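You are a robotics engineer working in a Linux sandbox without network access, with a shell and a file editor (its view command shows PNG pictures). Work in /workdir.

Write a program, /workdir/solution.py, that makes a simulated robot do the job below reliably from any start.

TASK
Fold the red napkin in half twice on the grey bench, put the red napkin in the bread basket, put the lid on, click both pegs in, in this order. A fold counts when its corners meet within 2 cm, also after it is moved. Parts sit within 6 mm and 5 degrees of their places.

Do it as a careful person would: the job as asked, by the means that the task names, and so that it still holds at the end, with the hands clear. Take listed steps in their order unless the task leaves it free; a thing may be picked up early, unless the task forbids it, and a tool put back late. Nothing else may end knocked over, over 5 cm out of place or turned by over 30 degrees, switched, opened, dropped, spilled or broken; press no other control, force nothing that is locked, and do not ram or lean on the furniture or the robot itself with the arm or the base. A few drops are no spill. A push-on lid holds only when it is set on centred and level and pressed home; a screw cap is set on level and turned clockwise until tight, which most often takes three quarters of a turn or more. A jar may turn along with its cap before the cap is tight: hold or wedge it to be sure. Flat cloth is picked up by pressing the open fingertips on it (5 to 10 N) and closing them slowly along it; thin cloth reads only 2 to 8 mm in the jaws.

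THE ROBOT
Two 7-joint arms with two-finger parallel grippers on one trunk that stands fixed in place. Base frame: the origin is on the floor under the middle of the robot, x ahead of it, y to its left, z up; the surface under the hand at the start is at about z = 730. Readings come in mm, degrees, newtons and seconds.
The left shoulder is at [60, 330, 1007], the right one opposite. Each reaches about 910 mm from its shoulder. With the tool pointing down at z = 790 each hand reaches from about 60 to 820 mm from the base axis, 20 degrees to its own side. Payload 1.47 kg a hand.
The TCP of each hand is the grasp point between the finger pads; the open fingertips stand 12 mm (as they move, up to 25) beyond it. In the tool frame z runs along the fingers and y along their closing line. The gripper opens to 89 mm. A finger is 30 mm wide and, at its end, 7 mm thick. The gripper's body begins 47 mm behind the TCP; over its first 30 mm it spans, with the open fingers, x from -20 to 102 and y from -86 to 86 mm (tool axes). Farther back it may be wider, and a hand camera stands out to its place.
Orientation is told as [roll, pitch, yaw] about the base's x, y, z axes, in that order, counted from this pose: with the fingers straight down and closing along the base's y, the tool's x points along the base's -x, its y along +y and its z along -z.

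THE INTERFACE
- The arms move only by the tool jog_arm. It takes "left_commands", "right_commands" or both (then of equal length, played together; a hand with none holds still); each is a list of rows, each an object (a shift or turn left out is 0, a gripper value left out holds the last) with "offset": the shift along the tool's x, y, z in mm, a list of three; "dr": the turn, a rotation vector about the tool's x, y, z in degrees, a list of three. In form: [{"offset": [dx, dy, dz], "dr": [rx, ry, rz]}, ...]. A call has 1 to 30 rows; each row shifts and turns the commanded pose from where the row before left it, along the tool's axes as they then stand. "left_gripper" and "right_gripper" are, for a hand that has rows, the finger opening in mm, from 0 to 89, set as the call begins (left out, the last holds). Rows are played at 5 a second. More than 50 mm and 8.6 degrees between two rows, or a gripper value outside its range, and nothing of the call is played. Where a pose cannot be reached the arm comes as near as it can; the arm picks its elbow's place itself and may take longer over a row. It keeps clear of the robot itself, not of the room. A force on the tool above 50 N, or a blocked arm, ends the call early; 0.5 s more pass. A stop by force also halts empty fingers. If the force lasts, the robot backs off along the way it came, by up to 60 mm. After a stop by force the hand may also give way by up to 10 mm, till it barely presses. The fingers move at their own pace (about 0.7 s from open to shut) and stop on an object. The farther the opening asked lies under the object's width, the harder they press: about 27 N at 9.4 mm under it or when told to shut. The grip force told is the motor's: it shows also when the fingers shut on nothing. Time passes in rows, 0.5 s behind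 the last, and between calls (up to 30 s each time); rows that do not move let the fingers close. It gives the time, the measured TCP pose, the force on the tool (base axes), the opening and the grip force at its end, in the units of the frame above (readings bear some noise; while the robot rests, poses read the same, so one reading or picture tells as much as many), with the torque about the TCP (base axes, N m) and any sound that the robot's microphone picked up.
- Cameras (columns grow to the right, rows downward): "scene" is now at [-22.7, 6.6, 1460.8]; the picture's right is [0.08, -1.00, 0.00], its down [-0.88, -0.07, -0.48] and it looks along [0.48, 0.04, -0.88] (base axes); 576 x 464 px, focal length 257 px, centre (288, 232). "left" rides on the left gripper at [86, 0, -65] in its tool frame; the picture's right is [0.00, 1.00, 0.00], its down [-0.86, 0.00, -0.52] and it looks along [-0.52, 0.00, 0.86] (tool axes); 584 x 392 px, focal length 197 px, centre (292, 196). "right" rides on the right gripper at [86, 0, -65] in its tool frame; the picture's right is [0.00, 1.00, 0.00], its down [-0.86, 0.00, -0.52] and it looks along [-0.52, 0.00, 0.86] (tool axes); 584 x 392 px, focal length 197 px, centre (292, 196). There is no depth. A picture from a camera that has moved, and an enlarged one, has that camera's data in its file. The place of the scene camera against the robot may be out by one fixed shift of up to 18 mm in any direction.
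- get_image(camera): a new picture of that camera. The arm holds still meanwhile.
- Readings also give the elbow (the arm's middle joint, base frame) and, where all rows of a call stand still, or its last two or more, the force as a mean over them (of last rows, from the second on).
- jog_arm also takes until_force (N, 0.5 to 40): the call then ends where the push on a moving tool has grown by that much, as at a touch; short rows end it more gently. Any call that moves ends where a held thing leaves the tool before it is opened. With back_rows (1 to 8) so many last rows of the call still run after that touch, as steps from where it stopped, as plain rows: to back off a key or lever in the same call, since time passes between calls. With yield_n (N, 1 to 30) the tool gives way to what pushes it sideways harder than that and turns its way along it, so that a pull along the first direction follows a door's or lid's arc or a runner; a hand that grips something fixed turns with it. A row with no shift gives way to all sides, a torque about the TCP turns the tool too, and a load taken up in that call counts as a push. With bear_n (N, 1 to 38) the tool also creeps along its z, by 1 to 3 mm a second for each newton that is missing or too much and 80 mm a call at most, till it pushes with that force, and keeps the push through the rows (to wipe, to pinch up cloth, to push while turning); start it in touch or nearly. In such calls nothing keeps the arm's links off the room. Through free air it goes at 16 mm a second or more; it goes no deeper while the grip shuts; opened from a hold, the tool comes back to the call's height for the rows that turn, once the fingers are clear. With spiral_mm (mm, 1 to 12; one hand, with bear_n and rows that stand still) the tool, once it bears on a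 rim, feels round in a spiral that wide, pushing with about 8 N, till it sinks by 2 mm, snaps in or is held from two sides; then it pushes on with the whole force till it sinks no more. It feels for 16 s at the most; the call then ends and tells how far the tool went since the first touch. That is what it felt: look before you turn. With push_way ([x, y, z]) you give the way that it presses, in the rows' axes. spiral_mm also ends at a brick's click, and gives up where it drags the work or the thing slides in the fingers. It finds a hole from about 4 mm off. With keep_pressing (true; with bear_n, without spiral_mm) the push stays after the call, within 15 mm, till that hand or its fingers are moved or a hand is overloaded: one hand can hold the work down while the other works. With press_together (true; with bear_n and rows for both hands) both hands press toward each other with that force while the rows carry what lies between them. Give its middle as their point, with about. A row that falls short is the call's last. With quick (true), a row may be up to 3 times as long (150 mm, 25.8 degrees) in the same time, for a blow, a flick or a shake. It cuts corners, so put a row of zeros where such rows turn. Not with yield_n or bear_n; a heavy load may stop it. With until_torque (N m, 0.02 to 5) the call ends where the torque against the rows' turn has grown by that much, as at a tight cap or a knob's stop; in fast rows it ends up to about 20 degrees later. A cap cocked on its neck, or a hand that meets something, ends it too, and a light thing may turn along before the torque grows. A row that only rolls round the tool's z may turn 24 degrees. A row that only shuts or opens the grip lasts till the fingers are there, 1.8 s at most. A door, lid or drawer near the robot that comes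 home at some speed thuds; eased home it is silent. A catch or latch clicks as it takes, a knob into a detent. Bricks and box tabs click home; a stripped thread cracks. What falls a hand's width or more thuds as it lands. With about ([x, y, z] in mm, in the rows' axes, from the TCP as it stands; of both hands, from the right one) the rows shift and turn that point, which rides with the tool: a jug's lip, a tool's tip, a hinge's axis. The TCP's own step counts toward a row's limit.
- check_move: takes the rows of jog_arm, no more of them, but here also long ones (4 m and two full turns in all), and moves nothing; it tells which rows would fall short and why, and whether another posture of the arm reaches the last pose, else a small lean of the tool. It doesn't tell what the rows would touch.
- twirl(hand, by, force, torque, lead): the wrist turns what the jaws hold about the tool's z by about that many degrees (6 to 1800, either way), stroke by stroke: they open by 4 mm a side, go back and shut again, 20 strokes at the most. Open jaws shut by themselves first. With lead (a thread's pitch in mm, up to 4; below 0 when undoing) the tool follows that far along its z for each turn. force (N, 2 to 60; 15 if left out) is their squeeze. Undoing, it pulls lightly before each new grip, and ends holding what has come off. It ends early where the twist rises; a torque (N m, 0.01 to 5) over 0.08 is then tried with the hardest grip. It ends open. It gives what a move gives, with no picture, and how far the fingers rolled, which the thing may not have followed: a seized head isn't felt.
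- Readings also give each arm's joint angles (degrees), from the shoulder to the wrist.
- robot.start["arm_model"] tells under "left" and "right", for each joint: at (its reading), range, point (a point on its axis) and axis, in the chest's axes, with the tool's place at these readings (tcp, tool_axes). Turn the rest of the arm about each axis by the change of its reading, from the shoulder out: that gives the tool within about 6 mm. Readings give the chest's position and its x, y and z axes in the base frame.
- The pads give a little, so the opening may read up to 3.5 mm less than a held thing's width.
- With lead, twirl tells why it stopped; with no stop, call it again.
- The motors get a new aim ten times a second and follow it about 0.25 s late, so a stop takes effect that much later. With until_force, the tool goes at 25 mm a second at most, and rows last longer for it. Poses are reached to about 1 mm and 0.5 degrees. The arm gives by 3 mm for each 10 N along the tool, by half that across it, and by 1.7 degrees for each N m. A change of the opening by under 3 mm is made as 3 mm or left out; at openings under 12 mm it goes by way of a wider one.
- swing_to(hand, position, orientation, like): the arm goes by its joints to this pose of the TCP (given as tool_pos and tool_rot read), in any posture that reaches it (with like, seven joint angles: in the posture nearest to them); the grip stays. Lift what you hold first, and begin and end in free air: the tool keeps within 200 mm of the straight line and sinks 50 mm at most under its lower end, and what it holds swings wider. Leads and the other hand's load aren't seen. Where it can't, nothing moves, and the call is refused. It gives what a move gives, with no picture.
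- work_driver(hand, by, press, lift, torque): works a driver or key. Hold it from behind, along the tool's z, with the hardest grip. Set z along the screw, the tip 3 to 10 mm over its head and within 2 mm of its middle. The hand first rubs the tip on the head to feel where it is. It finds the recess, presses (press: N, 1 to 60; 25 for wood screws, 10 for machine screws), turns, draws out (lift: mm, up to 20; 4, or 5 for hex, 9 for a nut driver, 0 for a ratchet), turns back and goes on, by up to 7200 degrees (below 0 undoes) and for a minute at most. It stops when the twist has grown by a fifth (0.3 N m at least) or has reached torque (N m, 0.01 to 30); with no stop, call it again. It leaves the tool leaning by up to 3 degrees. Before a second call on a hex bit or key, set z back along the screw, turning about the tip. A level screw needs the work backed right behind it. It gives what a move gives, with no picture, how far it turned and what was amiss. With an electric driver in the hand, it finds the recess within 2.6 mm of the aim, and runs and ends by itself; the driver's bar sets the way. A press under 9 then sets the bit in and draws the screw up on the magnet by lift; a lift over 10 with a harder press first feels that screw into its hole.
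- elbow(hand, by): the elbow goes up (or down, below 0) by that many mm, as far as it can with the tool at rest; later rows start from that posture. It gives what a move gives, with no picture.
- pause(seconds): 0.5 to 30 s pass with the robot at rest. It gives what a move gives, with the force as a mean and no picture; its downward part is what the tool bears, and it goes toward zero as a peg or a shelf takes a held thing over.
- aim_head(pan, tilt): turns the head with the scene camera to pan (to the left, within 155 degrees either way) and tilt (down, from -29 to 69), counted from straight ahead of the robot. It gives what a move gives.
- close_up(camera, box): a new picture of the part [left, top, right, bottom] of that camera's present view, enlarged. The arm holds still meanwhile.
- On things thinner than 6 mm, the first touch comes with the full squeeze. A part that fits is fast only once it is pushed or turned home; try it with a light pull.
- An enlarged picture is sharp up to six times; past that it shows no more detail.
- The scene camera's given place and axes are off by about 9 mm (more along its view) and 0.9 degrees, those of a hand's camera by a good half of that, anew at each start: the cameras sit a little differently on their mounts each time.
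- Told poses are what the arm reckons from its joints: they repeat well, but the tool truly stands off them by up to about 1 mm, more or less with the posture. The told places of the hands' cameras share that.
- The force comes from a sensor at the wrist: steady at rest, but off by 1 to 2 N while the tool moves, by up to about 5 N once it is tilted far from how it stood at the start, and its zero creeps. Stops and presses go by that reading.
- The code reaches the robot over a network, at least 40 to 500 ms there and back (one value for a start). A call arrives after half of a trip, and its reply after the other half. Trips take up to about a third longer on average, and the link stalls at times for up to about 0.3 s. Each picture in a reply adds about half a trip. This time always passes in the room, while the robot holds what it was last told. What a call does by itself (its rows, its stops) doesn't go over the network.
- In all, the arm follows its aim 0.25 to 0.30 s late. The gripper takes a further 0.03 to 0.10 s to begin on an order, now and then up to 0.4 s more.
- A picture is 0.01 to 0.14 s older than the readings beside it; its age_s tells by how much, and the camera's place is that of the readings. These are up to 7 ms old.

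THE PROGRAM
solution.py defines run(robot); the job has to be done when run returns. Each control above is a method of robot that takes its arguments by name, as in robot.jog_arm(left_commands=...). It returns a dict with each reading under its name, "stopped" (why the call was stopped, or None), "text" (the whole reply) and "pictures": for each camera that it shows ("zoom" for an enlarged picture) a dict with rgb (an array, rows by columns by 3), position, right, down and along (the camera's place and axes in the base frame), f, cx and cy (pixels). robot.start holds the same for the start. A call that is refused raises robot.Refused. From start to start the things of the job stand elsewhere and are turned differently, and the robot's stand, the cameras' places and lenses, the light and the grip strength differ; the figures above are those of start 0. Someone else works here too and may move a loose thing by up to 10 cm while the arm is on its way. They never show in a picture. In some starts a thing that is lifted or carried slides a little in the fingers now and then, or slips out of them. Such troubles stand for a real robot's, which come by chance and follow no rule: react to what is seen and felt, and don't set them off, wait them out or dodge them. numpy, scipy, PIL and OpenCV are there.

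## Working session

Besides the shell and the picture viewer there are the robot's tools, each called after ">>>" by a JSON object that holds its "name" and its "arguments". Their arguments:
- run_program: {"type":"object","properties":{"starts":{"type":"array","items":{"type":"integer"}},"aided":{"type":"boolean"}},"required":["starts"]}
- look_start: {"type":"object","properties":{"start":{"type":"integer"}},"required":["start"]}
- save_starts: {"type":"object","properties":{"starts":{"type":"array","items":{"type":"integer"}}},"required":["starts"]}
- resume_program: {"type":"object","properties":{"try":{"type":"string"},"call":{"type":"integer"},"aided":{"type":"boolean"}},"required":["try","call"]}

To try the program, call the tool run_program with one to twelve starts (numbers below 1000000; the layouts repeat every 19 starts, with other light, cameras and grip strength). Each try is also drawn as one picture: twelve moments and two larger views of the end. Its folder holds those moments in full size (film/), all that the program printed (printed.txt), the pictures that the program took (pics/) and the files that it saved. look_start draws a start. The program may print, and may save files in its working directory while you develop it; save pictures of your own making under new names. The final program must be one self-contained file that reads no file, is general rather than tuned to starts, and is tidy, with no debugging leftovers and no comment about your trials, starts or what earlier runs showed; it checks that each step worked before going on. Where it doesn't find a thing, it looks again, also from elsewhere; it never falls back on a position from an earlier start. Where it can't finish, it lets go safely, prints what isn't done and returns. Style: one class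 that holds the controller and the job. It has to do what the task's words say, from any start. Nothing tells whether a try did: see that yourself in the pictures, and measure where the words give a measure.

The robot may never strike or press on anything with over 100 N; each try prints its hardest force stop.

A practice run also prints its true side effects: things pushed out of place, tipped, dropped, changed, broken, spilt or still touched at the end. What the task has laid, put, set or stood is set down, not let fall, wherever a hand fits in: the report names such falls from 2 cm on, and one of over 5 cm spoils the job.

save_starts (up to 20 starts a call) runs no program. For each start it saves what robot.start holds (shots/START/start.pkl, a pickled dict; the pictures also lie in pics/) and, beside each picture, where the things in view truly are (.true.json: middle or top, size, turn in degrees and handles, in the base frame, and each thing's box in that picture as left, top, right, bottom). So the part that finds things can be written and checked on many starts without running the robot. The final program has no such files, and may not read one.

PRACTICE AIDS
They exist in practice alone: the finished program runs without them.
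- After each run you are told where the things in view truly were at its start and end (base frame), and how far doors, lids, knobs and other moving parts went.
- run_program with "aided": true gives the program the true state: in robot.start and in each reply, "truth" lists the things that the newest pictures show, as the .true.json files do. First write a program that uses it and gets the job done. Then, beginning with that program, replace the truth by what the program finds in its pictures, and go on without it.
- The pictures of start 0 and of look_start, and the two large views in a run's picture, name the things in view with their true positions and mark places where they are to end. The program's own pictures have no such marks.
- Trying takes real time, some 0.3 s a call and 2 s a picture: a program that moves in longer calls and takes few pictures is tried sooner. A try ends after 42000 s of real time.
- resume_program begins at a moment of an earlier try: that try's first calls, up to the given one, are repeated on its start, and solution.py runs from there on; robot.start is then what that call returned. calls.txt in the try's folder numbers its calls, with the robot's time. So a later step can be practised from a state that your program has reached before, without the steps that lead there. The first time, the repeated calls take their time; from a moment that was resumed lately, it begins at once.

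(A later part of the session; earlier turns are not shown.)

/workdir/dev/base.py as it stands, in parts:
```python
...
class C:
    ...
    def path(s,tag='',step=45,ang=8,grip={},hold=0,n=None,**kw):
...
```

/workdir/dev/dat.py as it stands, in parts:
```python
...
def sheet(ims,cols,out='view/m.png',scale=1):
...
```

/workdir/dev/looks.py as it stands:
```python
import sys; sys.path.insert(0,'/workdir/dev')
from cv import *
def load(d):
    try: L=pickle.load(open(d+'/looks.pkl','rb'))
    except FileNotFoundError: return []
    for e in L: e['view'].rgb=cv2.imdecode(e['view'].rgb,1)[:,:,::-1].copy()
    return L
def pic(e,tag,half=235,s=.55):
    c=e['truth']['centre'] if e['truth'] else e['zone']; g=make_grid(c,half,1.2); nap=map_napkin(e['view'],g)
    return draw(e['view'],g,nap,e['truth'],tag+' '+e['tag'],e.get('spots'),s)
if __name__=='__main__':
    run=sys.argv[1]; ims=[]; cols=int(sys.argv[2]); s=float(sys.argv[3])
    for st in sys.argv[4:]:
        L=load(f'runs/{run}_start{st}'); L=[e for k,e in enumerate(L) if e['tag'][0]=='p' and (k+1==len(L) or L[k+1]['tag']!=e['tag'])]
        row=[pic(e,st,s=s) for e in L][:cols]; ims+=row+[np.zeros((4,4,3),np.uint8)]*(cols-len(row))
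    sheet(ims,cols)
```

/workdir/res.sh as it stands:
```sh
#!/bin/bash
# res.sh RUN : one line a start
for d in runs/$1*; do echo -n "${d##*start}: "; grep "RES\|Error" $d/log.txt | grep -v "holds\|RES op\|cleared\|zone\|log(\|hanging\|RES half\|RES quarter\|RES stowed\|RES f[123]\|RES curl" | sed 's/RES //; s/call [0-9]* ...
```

```bash
cd /workdir; ./res.sh 129
```

```text
80: p0s 0.3|p1 0.41|p1s 0.41|p2 0.87|p2s 0.24|TOP|p3 0.46|p4 0.4|TOP|p5 0.57|p6 0.82|
81: p0s 0.32|p1 0.8|p1s 0.85|p2 0.97|p2s 1.0|curl c3 true 2 seen 0|curl c1 true 1 seen 4|half true 7 seen 7|middle 0.52|middle -1.7 true -1.9|drawn T 27 0 B 21 1 u [123, 130, 120, 131]|ridge 2.7 3.2|shut T 34 -3 B 28 0 u [128, 131, 125, 131]|quarter true 10 seen 10|scoop 4.3 err 11|moved 11|moved 15|stowed true 16 seen 5|part True min 34|!the lid does not sink onto the basket|part True min 40|!something slipped out of a hand|part True min 51|!something slipped out of a hand|!the peg does not enter its hole|part True min 67|PRINT The job is done.|
82: p0s 0.27|p1 0.38|p2 0.79|p2s 0.94|curl c2 true 1 seen 0|EAR|p3 0.92|p3s 1.0|curl c3 true 1 seen -1|curl c1 true 23 seen 24|FLIP|p4 0.9|p4s 0.9|p5 0.99|p5s 0.99|curl c1 true 1 seen 5|EAR|p6 0.97|p6s 0.97|curl c1 true 1 seen 9|FLIP|
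83: p0s 0.31|p1 0.54|p2 0.97|curl c3 true 1 seen -1|curl c1 true 10 seen 9|half true 5 seen 5|middle 0.51|middle -2.4 true -5.2|drawn T 26 -1 B 26 0 u [130, 127, 125, 131]|ridge 2.8 3.2|shut T 30 -1 B 30 0 u [131, 128, 127, 132]|quarter true 15 seen 7|scoop 3.2 err 15|moved 13|moved 8|stowed true 6 seen 6|part True min 32|part True min 34|part True min 39|part True min 43|PRINT The job is done.|
84: p0s 0.3|p1 0.87|p1s 0.87|p2 0.87|p2s 0.88|p3 0.95|p3s 0.95|curl c0 true 9 seen 9|FLIP|p4 0.9|p4s 0.9|p5 0.99|p5s 0.99|curl c2 true 13 seen 14|FLIP|p6 0.91|p6s 0.91|p7 0.95|p7s 0.95|curl c0 true 1 seen 10|FLIP|
85: p0s 0.28|p1 0.63|p1s 0.8|p2 0.98|curl c1 true 1 seen -3|curl c3 true 1 seen 5|half true 6 seen 6|middle 0.52|middle 1.7 true -0.6|drawn T 18 -2 B 17 -6 u [120, 124, 117, 125]|ridge 4.0 2.9|shut T 34 0 B 35 -2 u [126, 134, 122, 134]|quarter true 13 seen 15|scoop 3.1 err 13|moved 13|stowed true 17 seen 8|part True min 34|!something slipped out of a hand|!the basket's holes are not seen|!the fingers landed on the knob|!the lid lies askew|!a hand does not get to its place|part True min 46|!something slipped out of a hand|part True min 51|!something slipped out of a hand|!the peg was missed|!something slipped out of a hand|part True min 59|PRINT The job is done.|
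86: p0s 0.28|!the peg was missed|p0s 0.28|p1 0.64|p1s 0.73|p2 0.96|p2s 0.98|curl c1 true 3 seen 1|curl c3 true 1 seen 2|half true 5 seen 9|middle 0.52|middle 2.9 true 3.4|drawn T 22 0 B 21 0 u [129, 129, 128, 125]|ridge 4.0 2.7|shut T 32 0 B 33 1 u [132, 133, 132, 129]|quarter true 13 seen 7|scoop 4.0 err 12|moved 13|moved 9|stowed true 9 seen 9|part True min 39|!the lid does not sink onto the basket|part True min 46|part True min 49|part True min 55|PRINT The job is done.|
87: p0s 0.22|p1 0.43|p2 0.49|TOP|p3 0.51|TOP|p4 0.62|p4s 0.72|p5 0.98|p5s 1.0|curl c1 true 1 seen 2|curl c3 true 1 seen 1|half true 5 seen 15|middle 0.51|middle 6.4 true 2.7|drawn T 25 -3 B 20 -2 u [127, 129, 125, 132]|ridge 3.2 2.9|shut T 36 0 B 30 0 u [129, 136, 128, 138]|quarter true 11 seen 6|scoop 3.2 err 11|moved 12|moved 17|
88: p0s 0.25|p1 0.45|p2 0.32|TOP|p3 0.69|p3s 0.77|p4 0.76|p4s 0.93|p5 0.96|p5s 0.98|p6 0.96|p6s 0.98|curl c3 true 1 seen 1|EAR|!the napkin was not caught|
89: p0s 0.3|p1 0.68|p1s 0.87|p2 0.98|curl c3 true 1 seen 0|curl c1 true 1 seen 6|half true 8 seen 5|middle 0.51|middle -4.2 true -0.5|drawn T 25 1 B 22 3 u [129, 134, 125, 132]|ridge 3.5 3.5|shut T 29 0 B 27 1 u [133, 134, 128, 132]|quarter true 15 seen 7|scoop 3.5 err 15|moved 14|moved 10|stowed true 10 seen 7|part True min 36|!the lid does not sink onto the basket|!something slipped out of a hand|part True min 44|part True min 48|part True min 51|PRINT The job is done.|
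90: p0s 0.3|p1 0.73|p1s 0.84|p2 0.99|curl c3 true 4 seen 2|curl c1 true 2 seen -1|half true 5 seen 5|middle 0.52|middle -0.2 true 1.1|drawn T 16 2 B 12 0 u [118, 129, 120, 128]|ridge 4.0 2.9|shut T 32 1 B 31 0 u [128, 134, 128, 134]|quarter true 10 seen 8|scoop 3.2 err 9|moved 9|stowed true 9 seen 4|part True min 35|part True min 37|!the peg was missed|!the peg does not enter its hole|part True min 47|part True min 52|PRINT The job is done.|
91: p0s 0.29|!the peg was missed|p0s 0.29|p1 0.6|p1s 0.72|!something slipped out of a hand|p2s 0.23|TOP|p3 0.53|p3s 0.3|!the napkin was not caught|p4s 0.28|TOP|
```

```bash
cd /workdir; cat dev/tags.py; grep -n "RES\|move_peg\|uncover" runs/129_start84/log.txt | cut -c1-170 | head -70
```

```text
# tags.py RUN COLS SCALE HALF tag,tag starts...
import sys; sys.path.insert(0,'/workdir/dev')
from looks import *
run=sys.argv[1]; cols=int(sys.argv[2]); s=float(sys.argv[3]); half=float(sys.argv[4]); tags=sys.argv[5].split(','); ims=[]
for d in sorted(glob.glob(f'runs/{run}_*')):
    st=d.split('start')[-1]
    if sys.argv[6:] and st not in sys.argv[6:]: continue
    for e in load(d):
        if e['tag'] in tags: ims.append(pic(e,st,half,s))
sheet(ims,cols)
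31:RES p0s call 19 t 33 sides 128 66 242 161 diag 194 191 open 0.3 top 75.0
35:#22 39.8 r6.1 clear_zone/move_peg/take_peg/travel jog_ left=10 leftG=38.0
37:#23 41.5 r3.9 prepare_napkin/clear_zone/move_peg/take_peg jog_ left=5 until_force=8
39:#24 42.7 r3.3 clear_zone/move_peg/take_peg/hold jog_ left=1 leftG=0.0
41:#25 49.1 r18.2 prepare_napkin/clear_zone/move_peg/travel jog_ left=28
43:#26 50.7 r5.1 advance_napkin/prepare_napkin/clear_zone/move_peg jog_ left=3 until_force=3
46:#27 51.7 r2.7 clear_zone/move_peg/let_go/hold jog_ left=1 leftG=38.0
48:#28 53.0 r2.8 prepare_napkin/clear_zone/move_peg/let_go jog_ left=3
58:RES p0s call 32 t 63 sides 128 66 242 161 diag 194 191 open 0.3 top 75.0
59:RES holds {'left': 0, 'right': 0} -1 [(array([613.,  30.]), 229, array([0., 0.])), (array([ 701., -164.]), 170, array([0., 0.]))]
75:RES op [2.0, 2.0]
96:RES p1 call 44 t 93 sides 332 295 330 279 diag 449 427 open 0.87 top 22.0
116:RES p1s call 51 t 105 sides 333 296 331 281 diag 448 431 open 0.87 top 22.0
117:RES holds {'left': 0, 'right': 0} 1 [(array([733.,  96.]), 274, array([ 1., -0.])), (array([ 726., -198.]), 87, array([0., 0.]))]
133:RES op [2.4, 11.2]
153:RES p2 call 63 t 135 sides 340 285 329 276 diag 444 428 open 0.87 top 22.0
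173:RES p2s call 70 t 149 sides 336 290 331 283 diag 444 435 open 0.88 top 22.0
174:RES holds {'left': 0, 'right': 0} -1 [(array([441., 100.]), 270, array([0., 0.])), (array([ 439., -196.]), 91, array([0., 0.]))]
190:RES op [2.0, 2.4]
210:RES p3 call 82 t 176 sides 332 341 334 322 diag 471 468 open 0.95 top 24.0
215:RES p3s call 84 t 178 sides 332 341 334 322 diag 471 468 open 0.95 top 24.0
220:RES curl call 86 t 181 sides 332 341 334 322 diag 471 468 open 0.95 top 24.0
221:RES === curl c0 true 9 seen 9
222:RES FLIP
223:RES holds {'left': 0, 'right': 180} -1 [(array([744.,  98.]), 179, array([ 3., -1.])), (array([445., 102.]), 179, array([0., 0.]))]
239:RES op [2.0, 2.0]
266:RES p4 call 101 t 219 sides 291 339 292 335 diag 452 438 open 0.9 top 16.0
286:RES p4s call 108 t 231 sides 288 339 292 338 diag 450 441 open 0.9 top 17.0
287:RES holds {'left': 0, 'right': 0} -1 [(array([440.,  97.]), 269, array([0., 0.])), (array([ 445., -207.]), 93, array([0., 0.]))]
303:RES op [2.0, 1.5]
323:RES p5 call 120 t 255 sides 344 329 328 340 diag 478 469 open 0.99 top 16.0
328:RES p5s call 122 t 258 sides 344 329 328 340 diag 478 469 open 0.99 top 16.0
333:RES curl call 124 t 261 sides 344 329 328 340 diag 478 469 open 0.99 top 16.0
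334:RES === curl c2 true 13 seen 14
335:RES FLIP
336:RES holds {'left': 0, 'right': 180} -1 [(array([746., 107.]), 180, array([ 3., -1.])), (array([445., 107.]), 180, array([0., 0.]))]
352:RES op [2.0, 2.0]
378:RES p6 call 139 t 298 sides 345 297 338 290 diag 458 442 open 0.91 top 17.0
398:RES p6s call 146 t 310 sides 343 297 338 290 diag 456 442 open 0.91 top 17.0
399:RES holds {'left': 0, 'right': 0} -1 [(array([442.,  98.]), 270, array([0., 0.])), (array([ 441., -204.]), 91, array([0., 0.]))]
415:RES op [2.0, 2.0]
435:RES p7 call 158 t 337 sides 336 336 338 315 diag 467 469 open 0.95 top 18.0
440:RES p7s call 160 t 339 sides 336 336 338 315 diag 467 469 open 0.95 top 18.0
445:RES curl call 162 t 342 sides 336 336 338 315 diag 467 469 open 0.95 top 18.0
446:RES === curl c0 true 1 seen 10
447:RES FLIP
448:RES holds {'left': 0, 'right': 180} -1 [(array([745.,  99.]), 179, array([ 3., -1.])), (array([450., 105.]), 179, array([0., 0.]))]
464:RES op [2.4, 2.4]
497:    ok = _work(job, *a); mark(job, 'part%d' % job.robot.n); log('RES part', ok, 'min', round((time.time() - T0) / 60))
```

View /workdir/runs/129_start84/film.png

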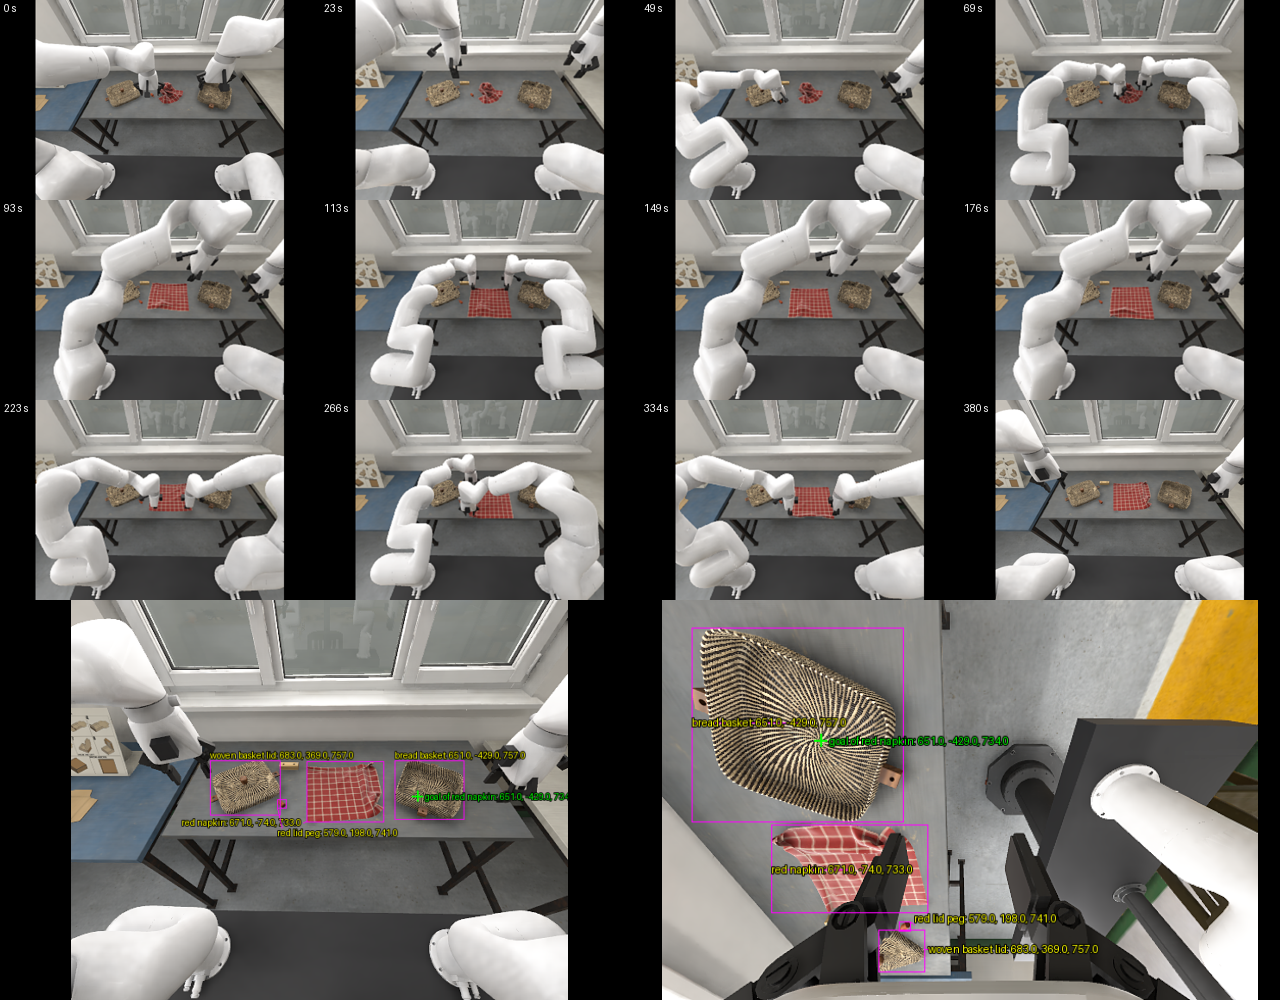

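```bash
cd /workdir; cat > dev/seq.py <<'E'
# seq.py RUN COLS SCALE HALF starts... : every napkin view
import sys; sys.path.insert(0,'/workdir/dev')
from looks import *
run=sys.argv[1]; cols=int(sys.argv[2]); s=float(sys.argv[3]); half=float(sys.argv[4]); ims=[]
for st in sys.argv[5:]:
    L=[e for e in load(f'runs/{run}_start{st}') if e['tag'][0]=='p']
    L=[e for k,e in enumerate(L) if not (k+1<len(L) and L[k+1]['tag']==e['tag']+'s' and L[k+1]['call']-e['call']<4)]
    ims+=[pic(e,st,half,s) for e in L]
sheet(ims,cols)
E
python3 dev/seq.py 129 4 .85 235 84
```

```text
(no output)
```

View /workdir/view/m.png

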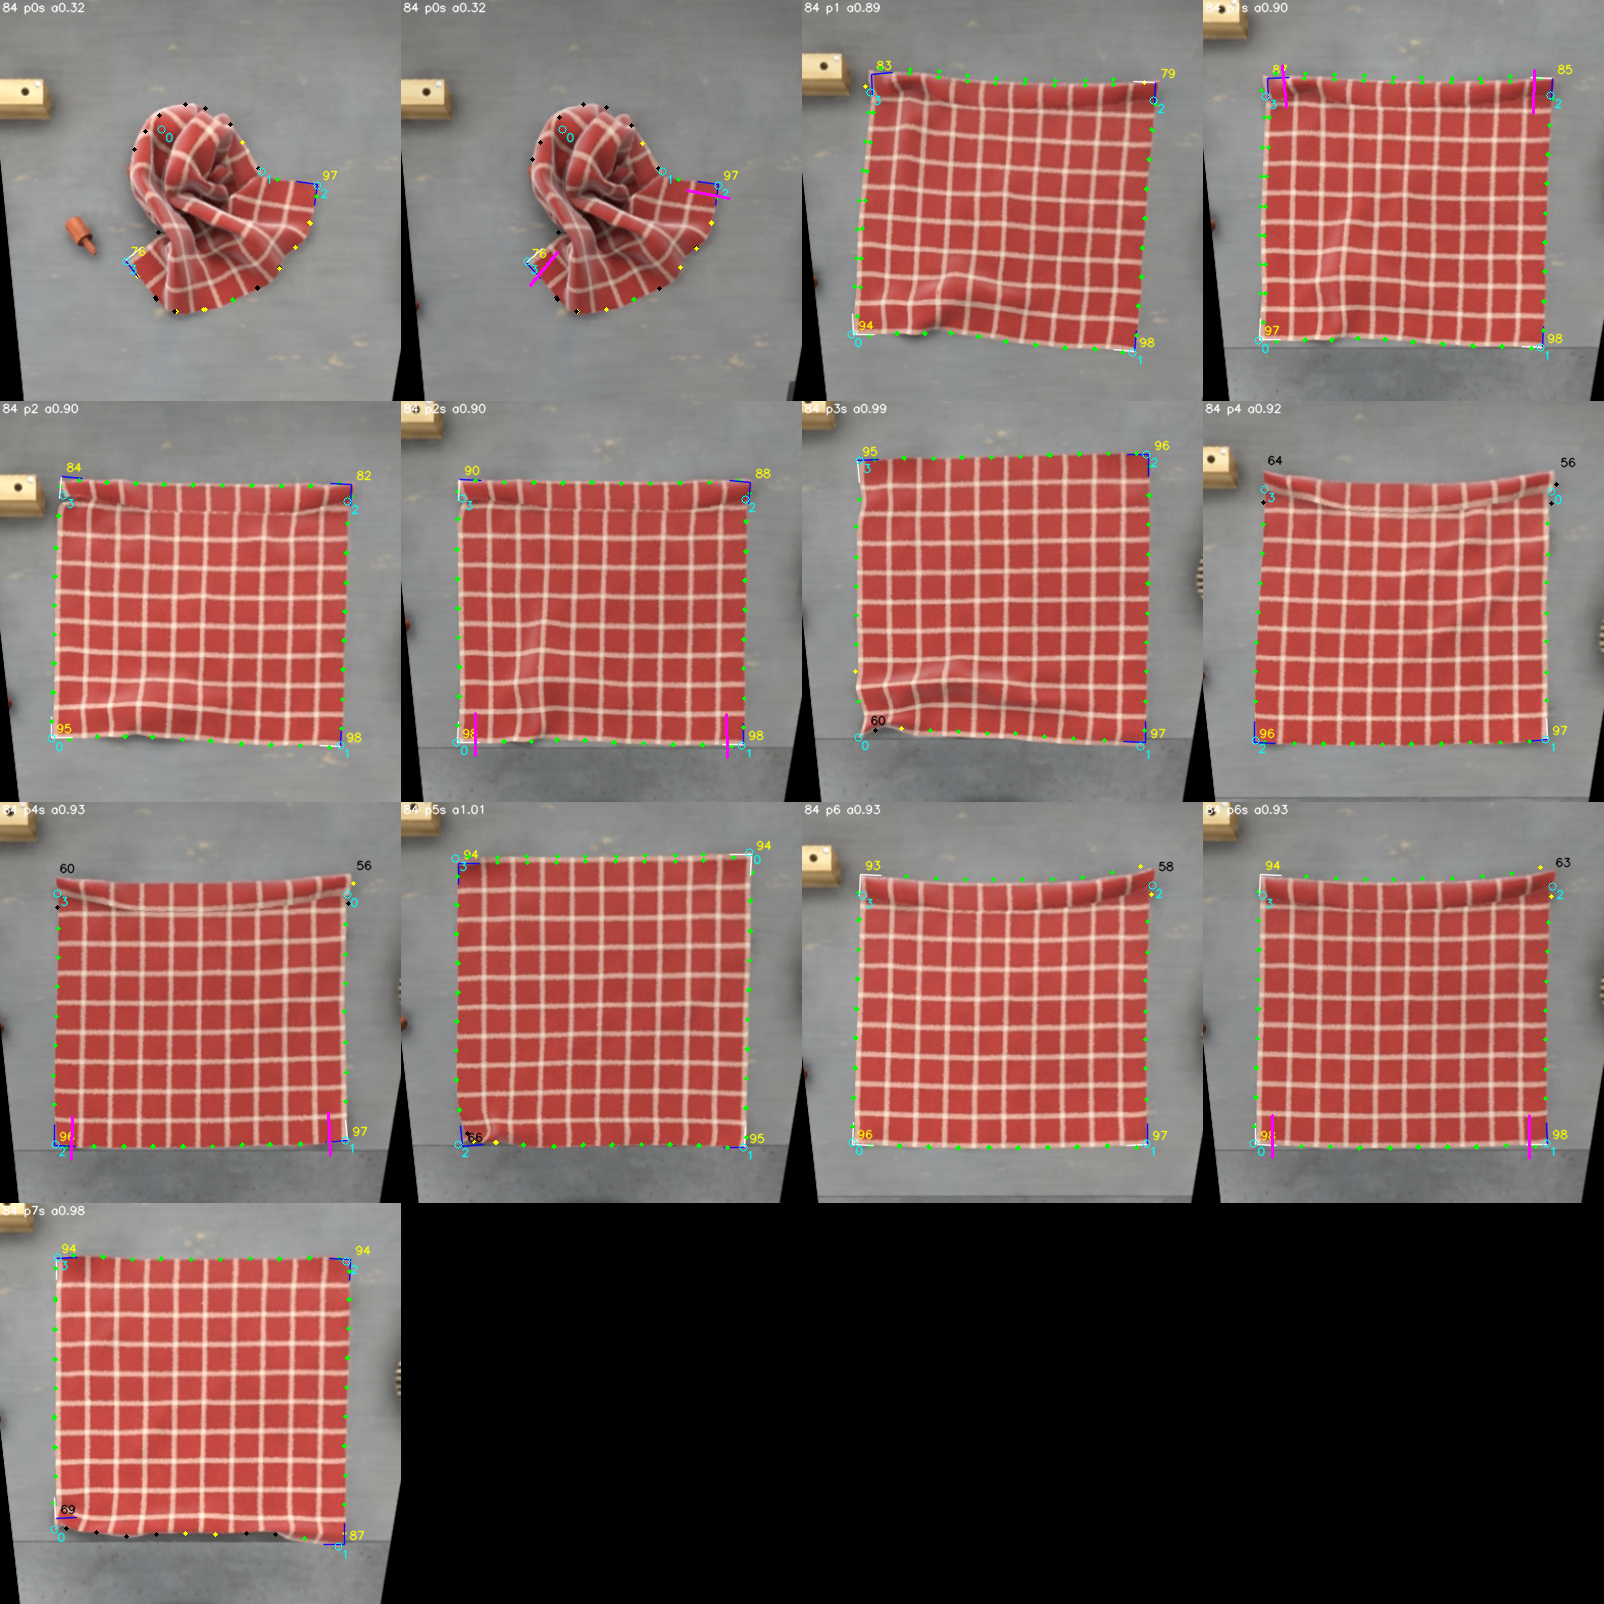

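```bash
cd /workdir; python3 dev/seq.py 129 5 .72 245 80 91; for s in 80 91; do grep "RES" runs/129_start$s/log.txt | cut -c1-150 | sed 's/array//g'; done
```

```text
RES p0s call 20 t 32 sides 123 71 269 197 diag 189 209 open 0.3 top 60.0
RES p0s call 35 t 56 sides 123 71 269 197 diag 189 209 open 0.3 top 60.0
RES p0s call 46 t 75 sides 123 71 269 197 diag 189 209 open 0.3 top 60.0
RES p0s call 57 t 98 sides 123 71 269 197 diag 189 209 open 0.3 top 60.0
RES holds {'left': 0, 'right': 0} 1 [(([614.,  55.]), 272, ([  0., -11.])), (([542., -68.]), 72, ([ 3., 10.]))]
RES op [3.2, 2.0]
RES p1 call 69 t 126 sides 195 312 320 267 diag 367 72 open 0.41 top 40.0
RES p1s call 80 t 147 sides 195 312 320 267 diag 367 72 open 0.41 top 40.0
RES holds {'left': -180, 'right': 0} -1 [(([496., 108.]), 140, ([0., 0.])), (([680., -47.]), 140, ([0., 0.]))]
RES op [2.0, 2.0]
RES p2 call 95 t 182 sides 290 322 329 334 diag 463 437 open 0.87 top 28.0
RES op [2.0]
RES p2s call 106 t 218 sides 177 34 132 40 diag 161 143 open 0.24 top 58.0
RES TOP
RES holds {'left': 0, 'right': 0} 1 [(([543.,  96.]), 301, ([ 3., -5.])), (([627., -43.]), 121, ([-3.,  5.]))]
RES op [4.0, 2.0]
RES p3 call 118 t 249 sides 219 240 287 50 diag 324 169 open 0.46 top 36.0
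RES holds {'left': 0, 'right': 180} -1 [(([673., 172.]), 216, ([0., 0.])), (([420., -10.]), 216, ([0., 0.]))]
RES op [2.4, 2.8]
RES p4 call 130 t 284 sides 272 261 280 238 diag 329 44 open 0.4 top 42.0
RES TOP
RES holds {'left': 0, 'right': 0} 1 [(([489., 164.]), 311, ([ 6., -7.])), (([580.,  49.]), 131, ([-6.,  7.]))]
RES op [2.4, 2.8]
RES p5 call 142 t 312 sides 255 301 167 224 diag 348 311 open 0.57 top 37.0
RES holds {'left': -180, 'right': 0} -1 [(([445., -16.]), 175, ([0., 0.])), (([678., -30.]), 180, ([0., 0.]))]
RES op [2.0, 2.4]
RES p6 call 154 t 341 sides 286 297 323 298 diag 435 416 open 0.82 top 36.0
RES op [2.8]
    ok = _work(job, *a); mark(job, 'part%d' % job.robot.n); log('RES part', ok, 'min', round((time.time() - T0) / 60))
RES p0s call 19 t 37 sides 118 33 191 187 diag 144 186 open 0.29 top 66.0
RES PRINT Trying again: the peg was missed
RES p0s call 42 t 93 sides 118 33 191 187 diag 144 186 open 0.29 top 66.0
RES p0s call 53 t 115 sides 118 33 191 187 diag 144 186 open 0.29 top 66.0
RES p0s call 65 t 145 sides 118 33 191 187 diag 144 186 open 0.29 top 66.0
RES holds {'left': 0, 'right': 0} -1 [(([504.,  32.]), 237, ([-1., -1.])), (([ 574., -133.]), 177, ([-1.,  0.]))]
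RES op [2.0, 2.3]
RES p1 call 77 t 179 sides 261 167 326 234 diag 387 309 open 0.6 top 47.0
RES p1s call 85 t 196 sides 283 185 323 283 diag 411 341 open 0.72 top 29.0
RES holds {'left': 0, 'right': 180} -1 [(([733.,  95.]), 181, ([ 1., -0.])), (([495., 102.]), 176, ([0., 0.]))]
RES op [2.0, 0.8]
RES PRINT Trying again: something slipped out of a hand
RES p2s call 111 t 257 sides 47 250 235 127 diag 225 95 open 0.23 top 58.0
RES TOP
RES holds {'left': 0, 'right': 0} 1 [(([736., 109.]), 263, ([ 0., -8.])), (([716., -44.]), 83, ([2., 7.]))]
RES op [2.3, 2.9]
RES p3 call 123 t 294 sides 296 278 148 321 diag 348 138 open 0.53 top 30.0
RES op [2.9]
RES p3s call 134 t 328 sides 206 211 171 147 diag 318 135 open 0.3 top 48.0
RES holds {'left': 0, 'right': 0} -1 [(([502., -75.]), 297, ([ 3., -5.])), (([ 632., -174.]), 145, ([-4.,  3.]))]
RES op [0.0, 2.0]
RES PRINT Trying again: the napkin was not caught
RES p4s call 155 t 370 sides 215 171 140 201 diag 326 147 open 0.28 top 41.0
RES TOP
RES holds {'left': -180, 'right': 0} 1 [(([402., -25.]), 159, ([0., 0.])), (([ 623., -112.]), 159, ([0., 0.]))]
RES op [2.0, 2.3]
    ok = _work(job, *a); mark(job, 'part%d' % job.robot.n); log('RES part', ok, 'min', round((time.time() - T0) / 60))
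```

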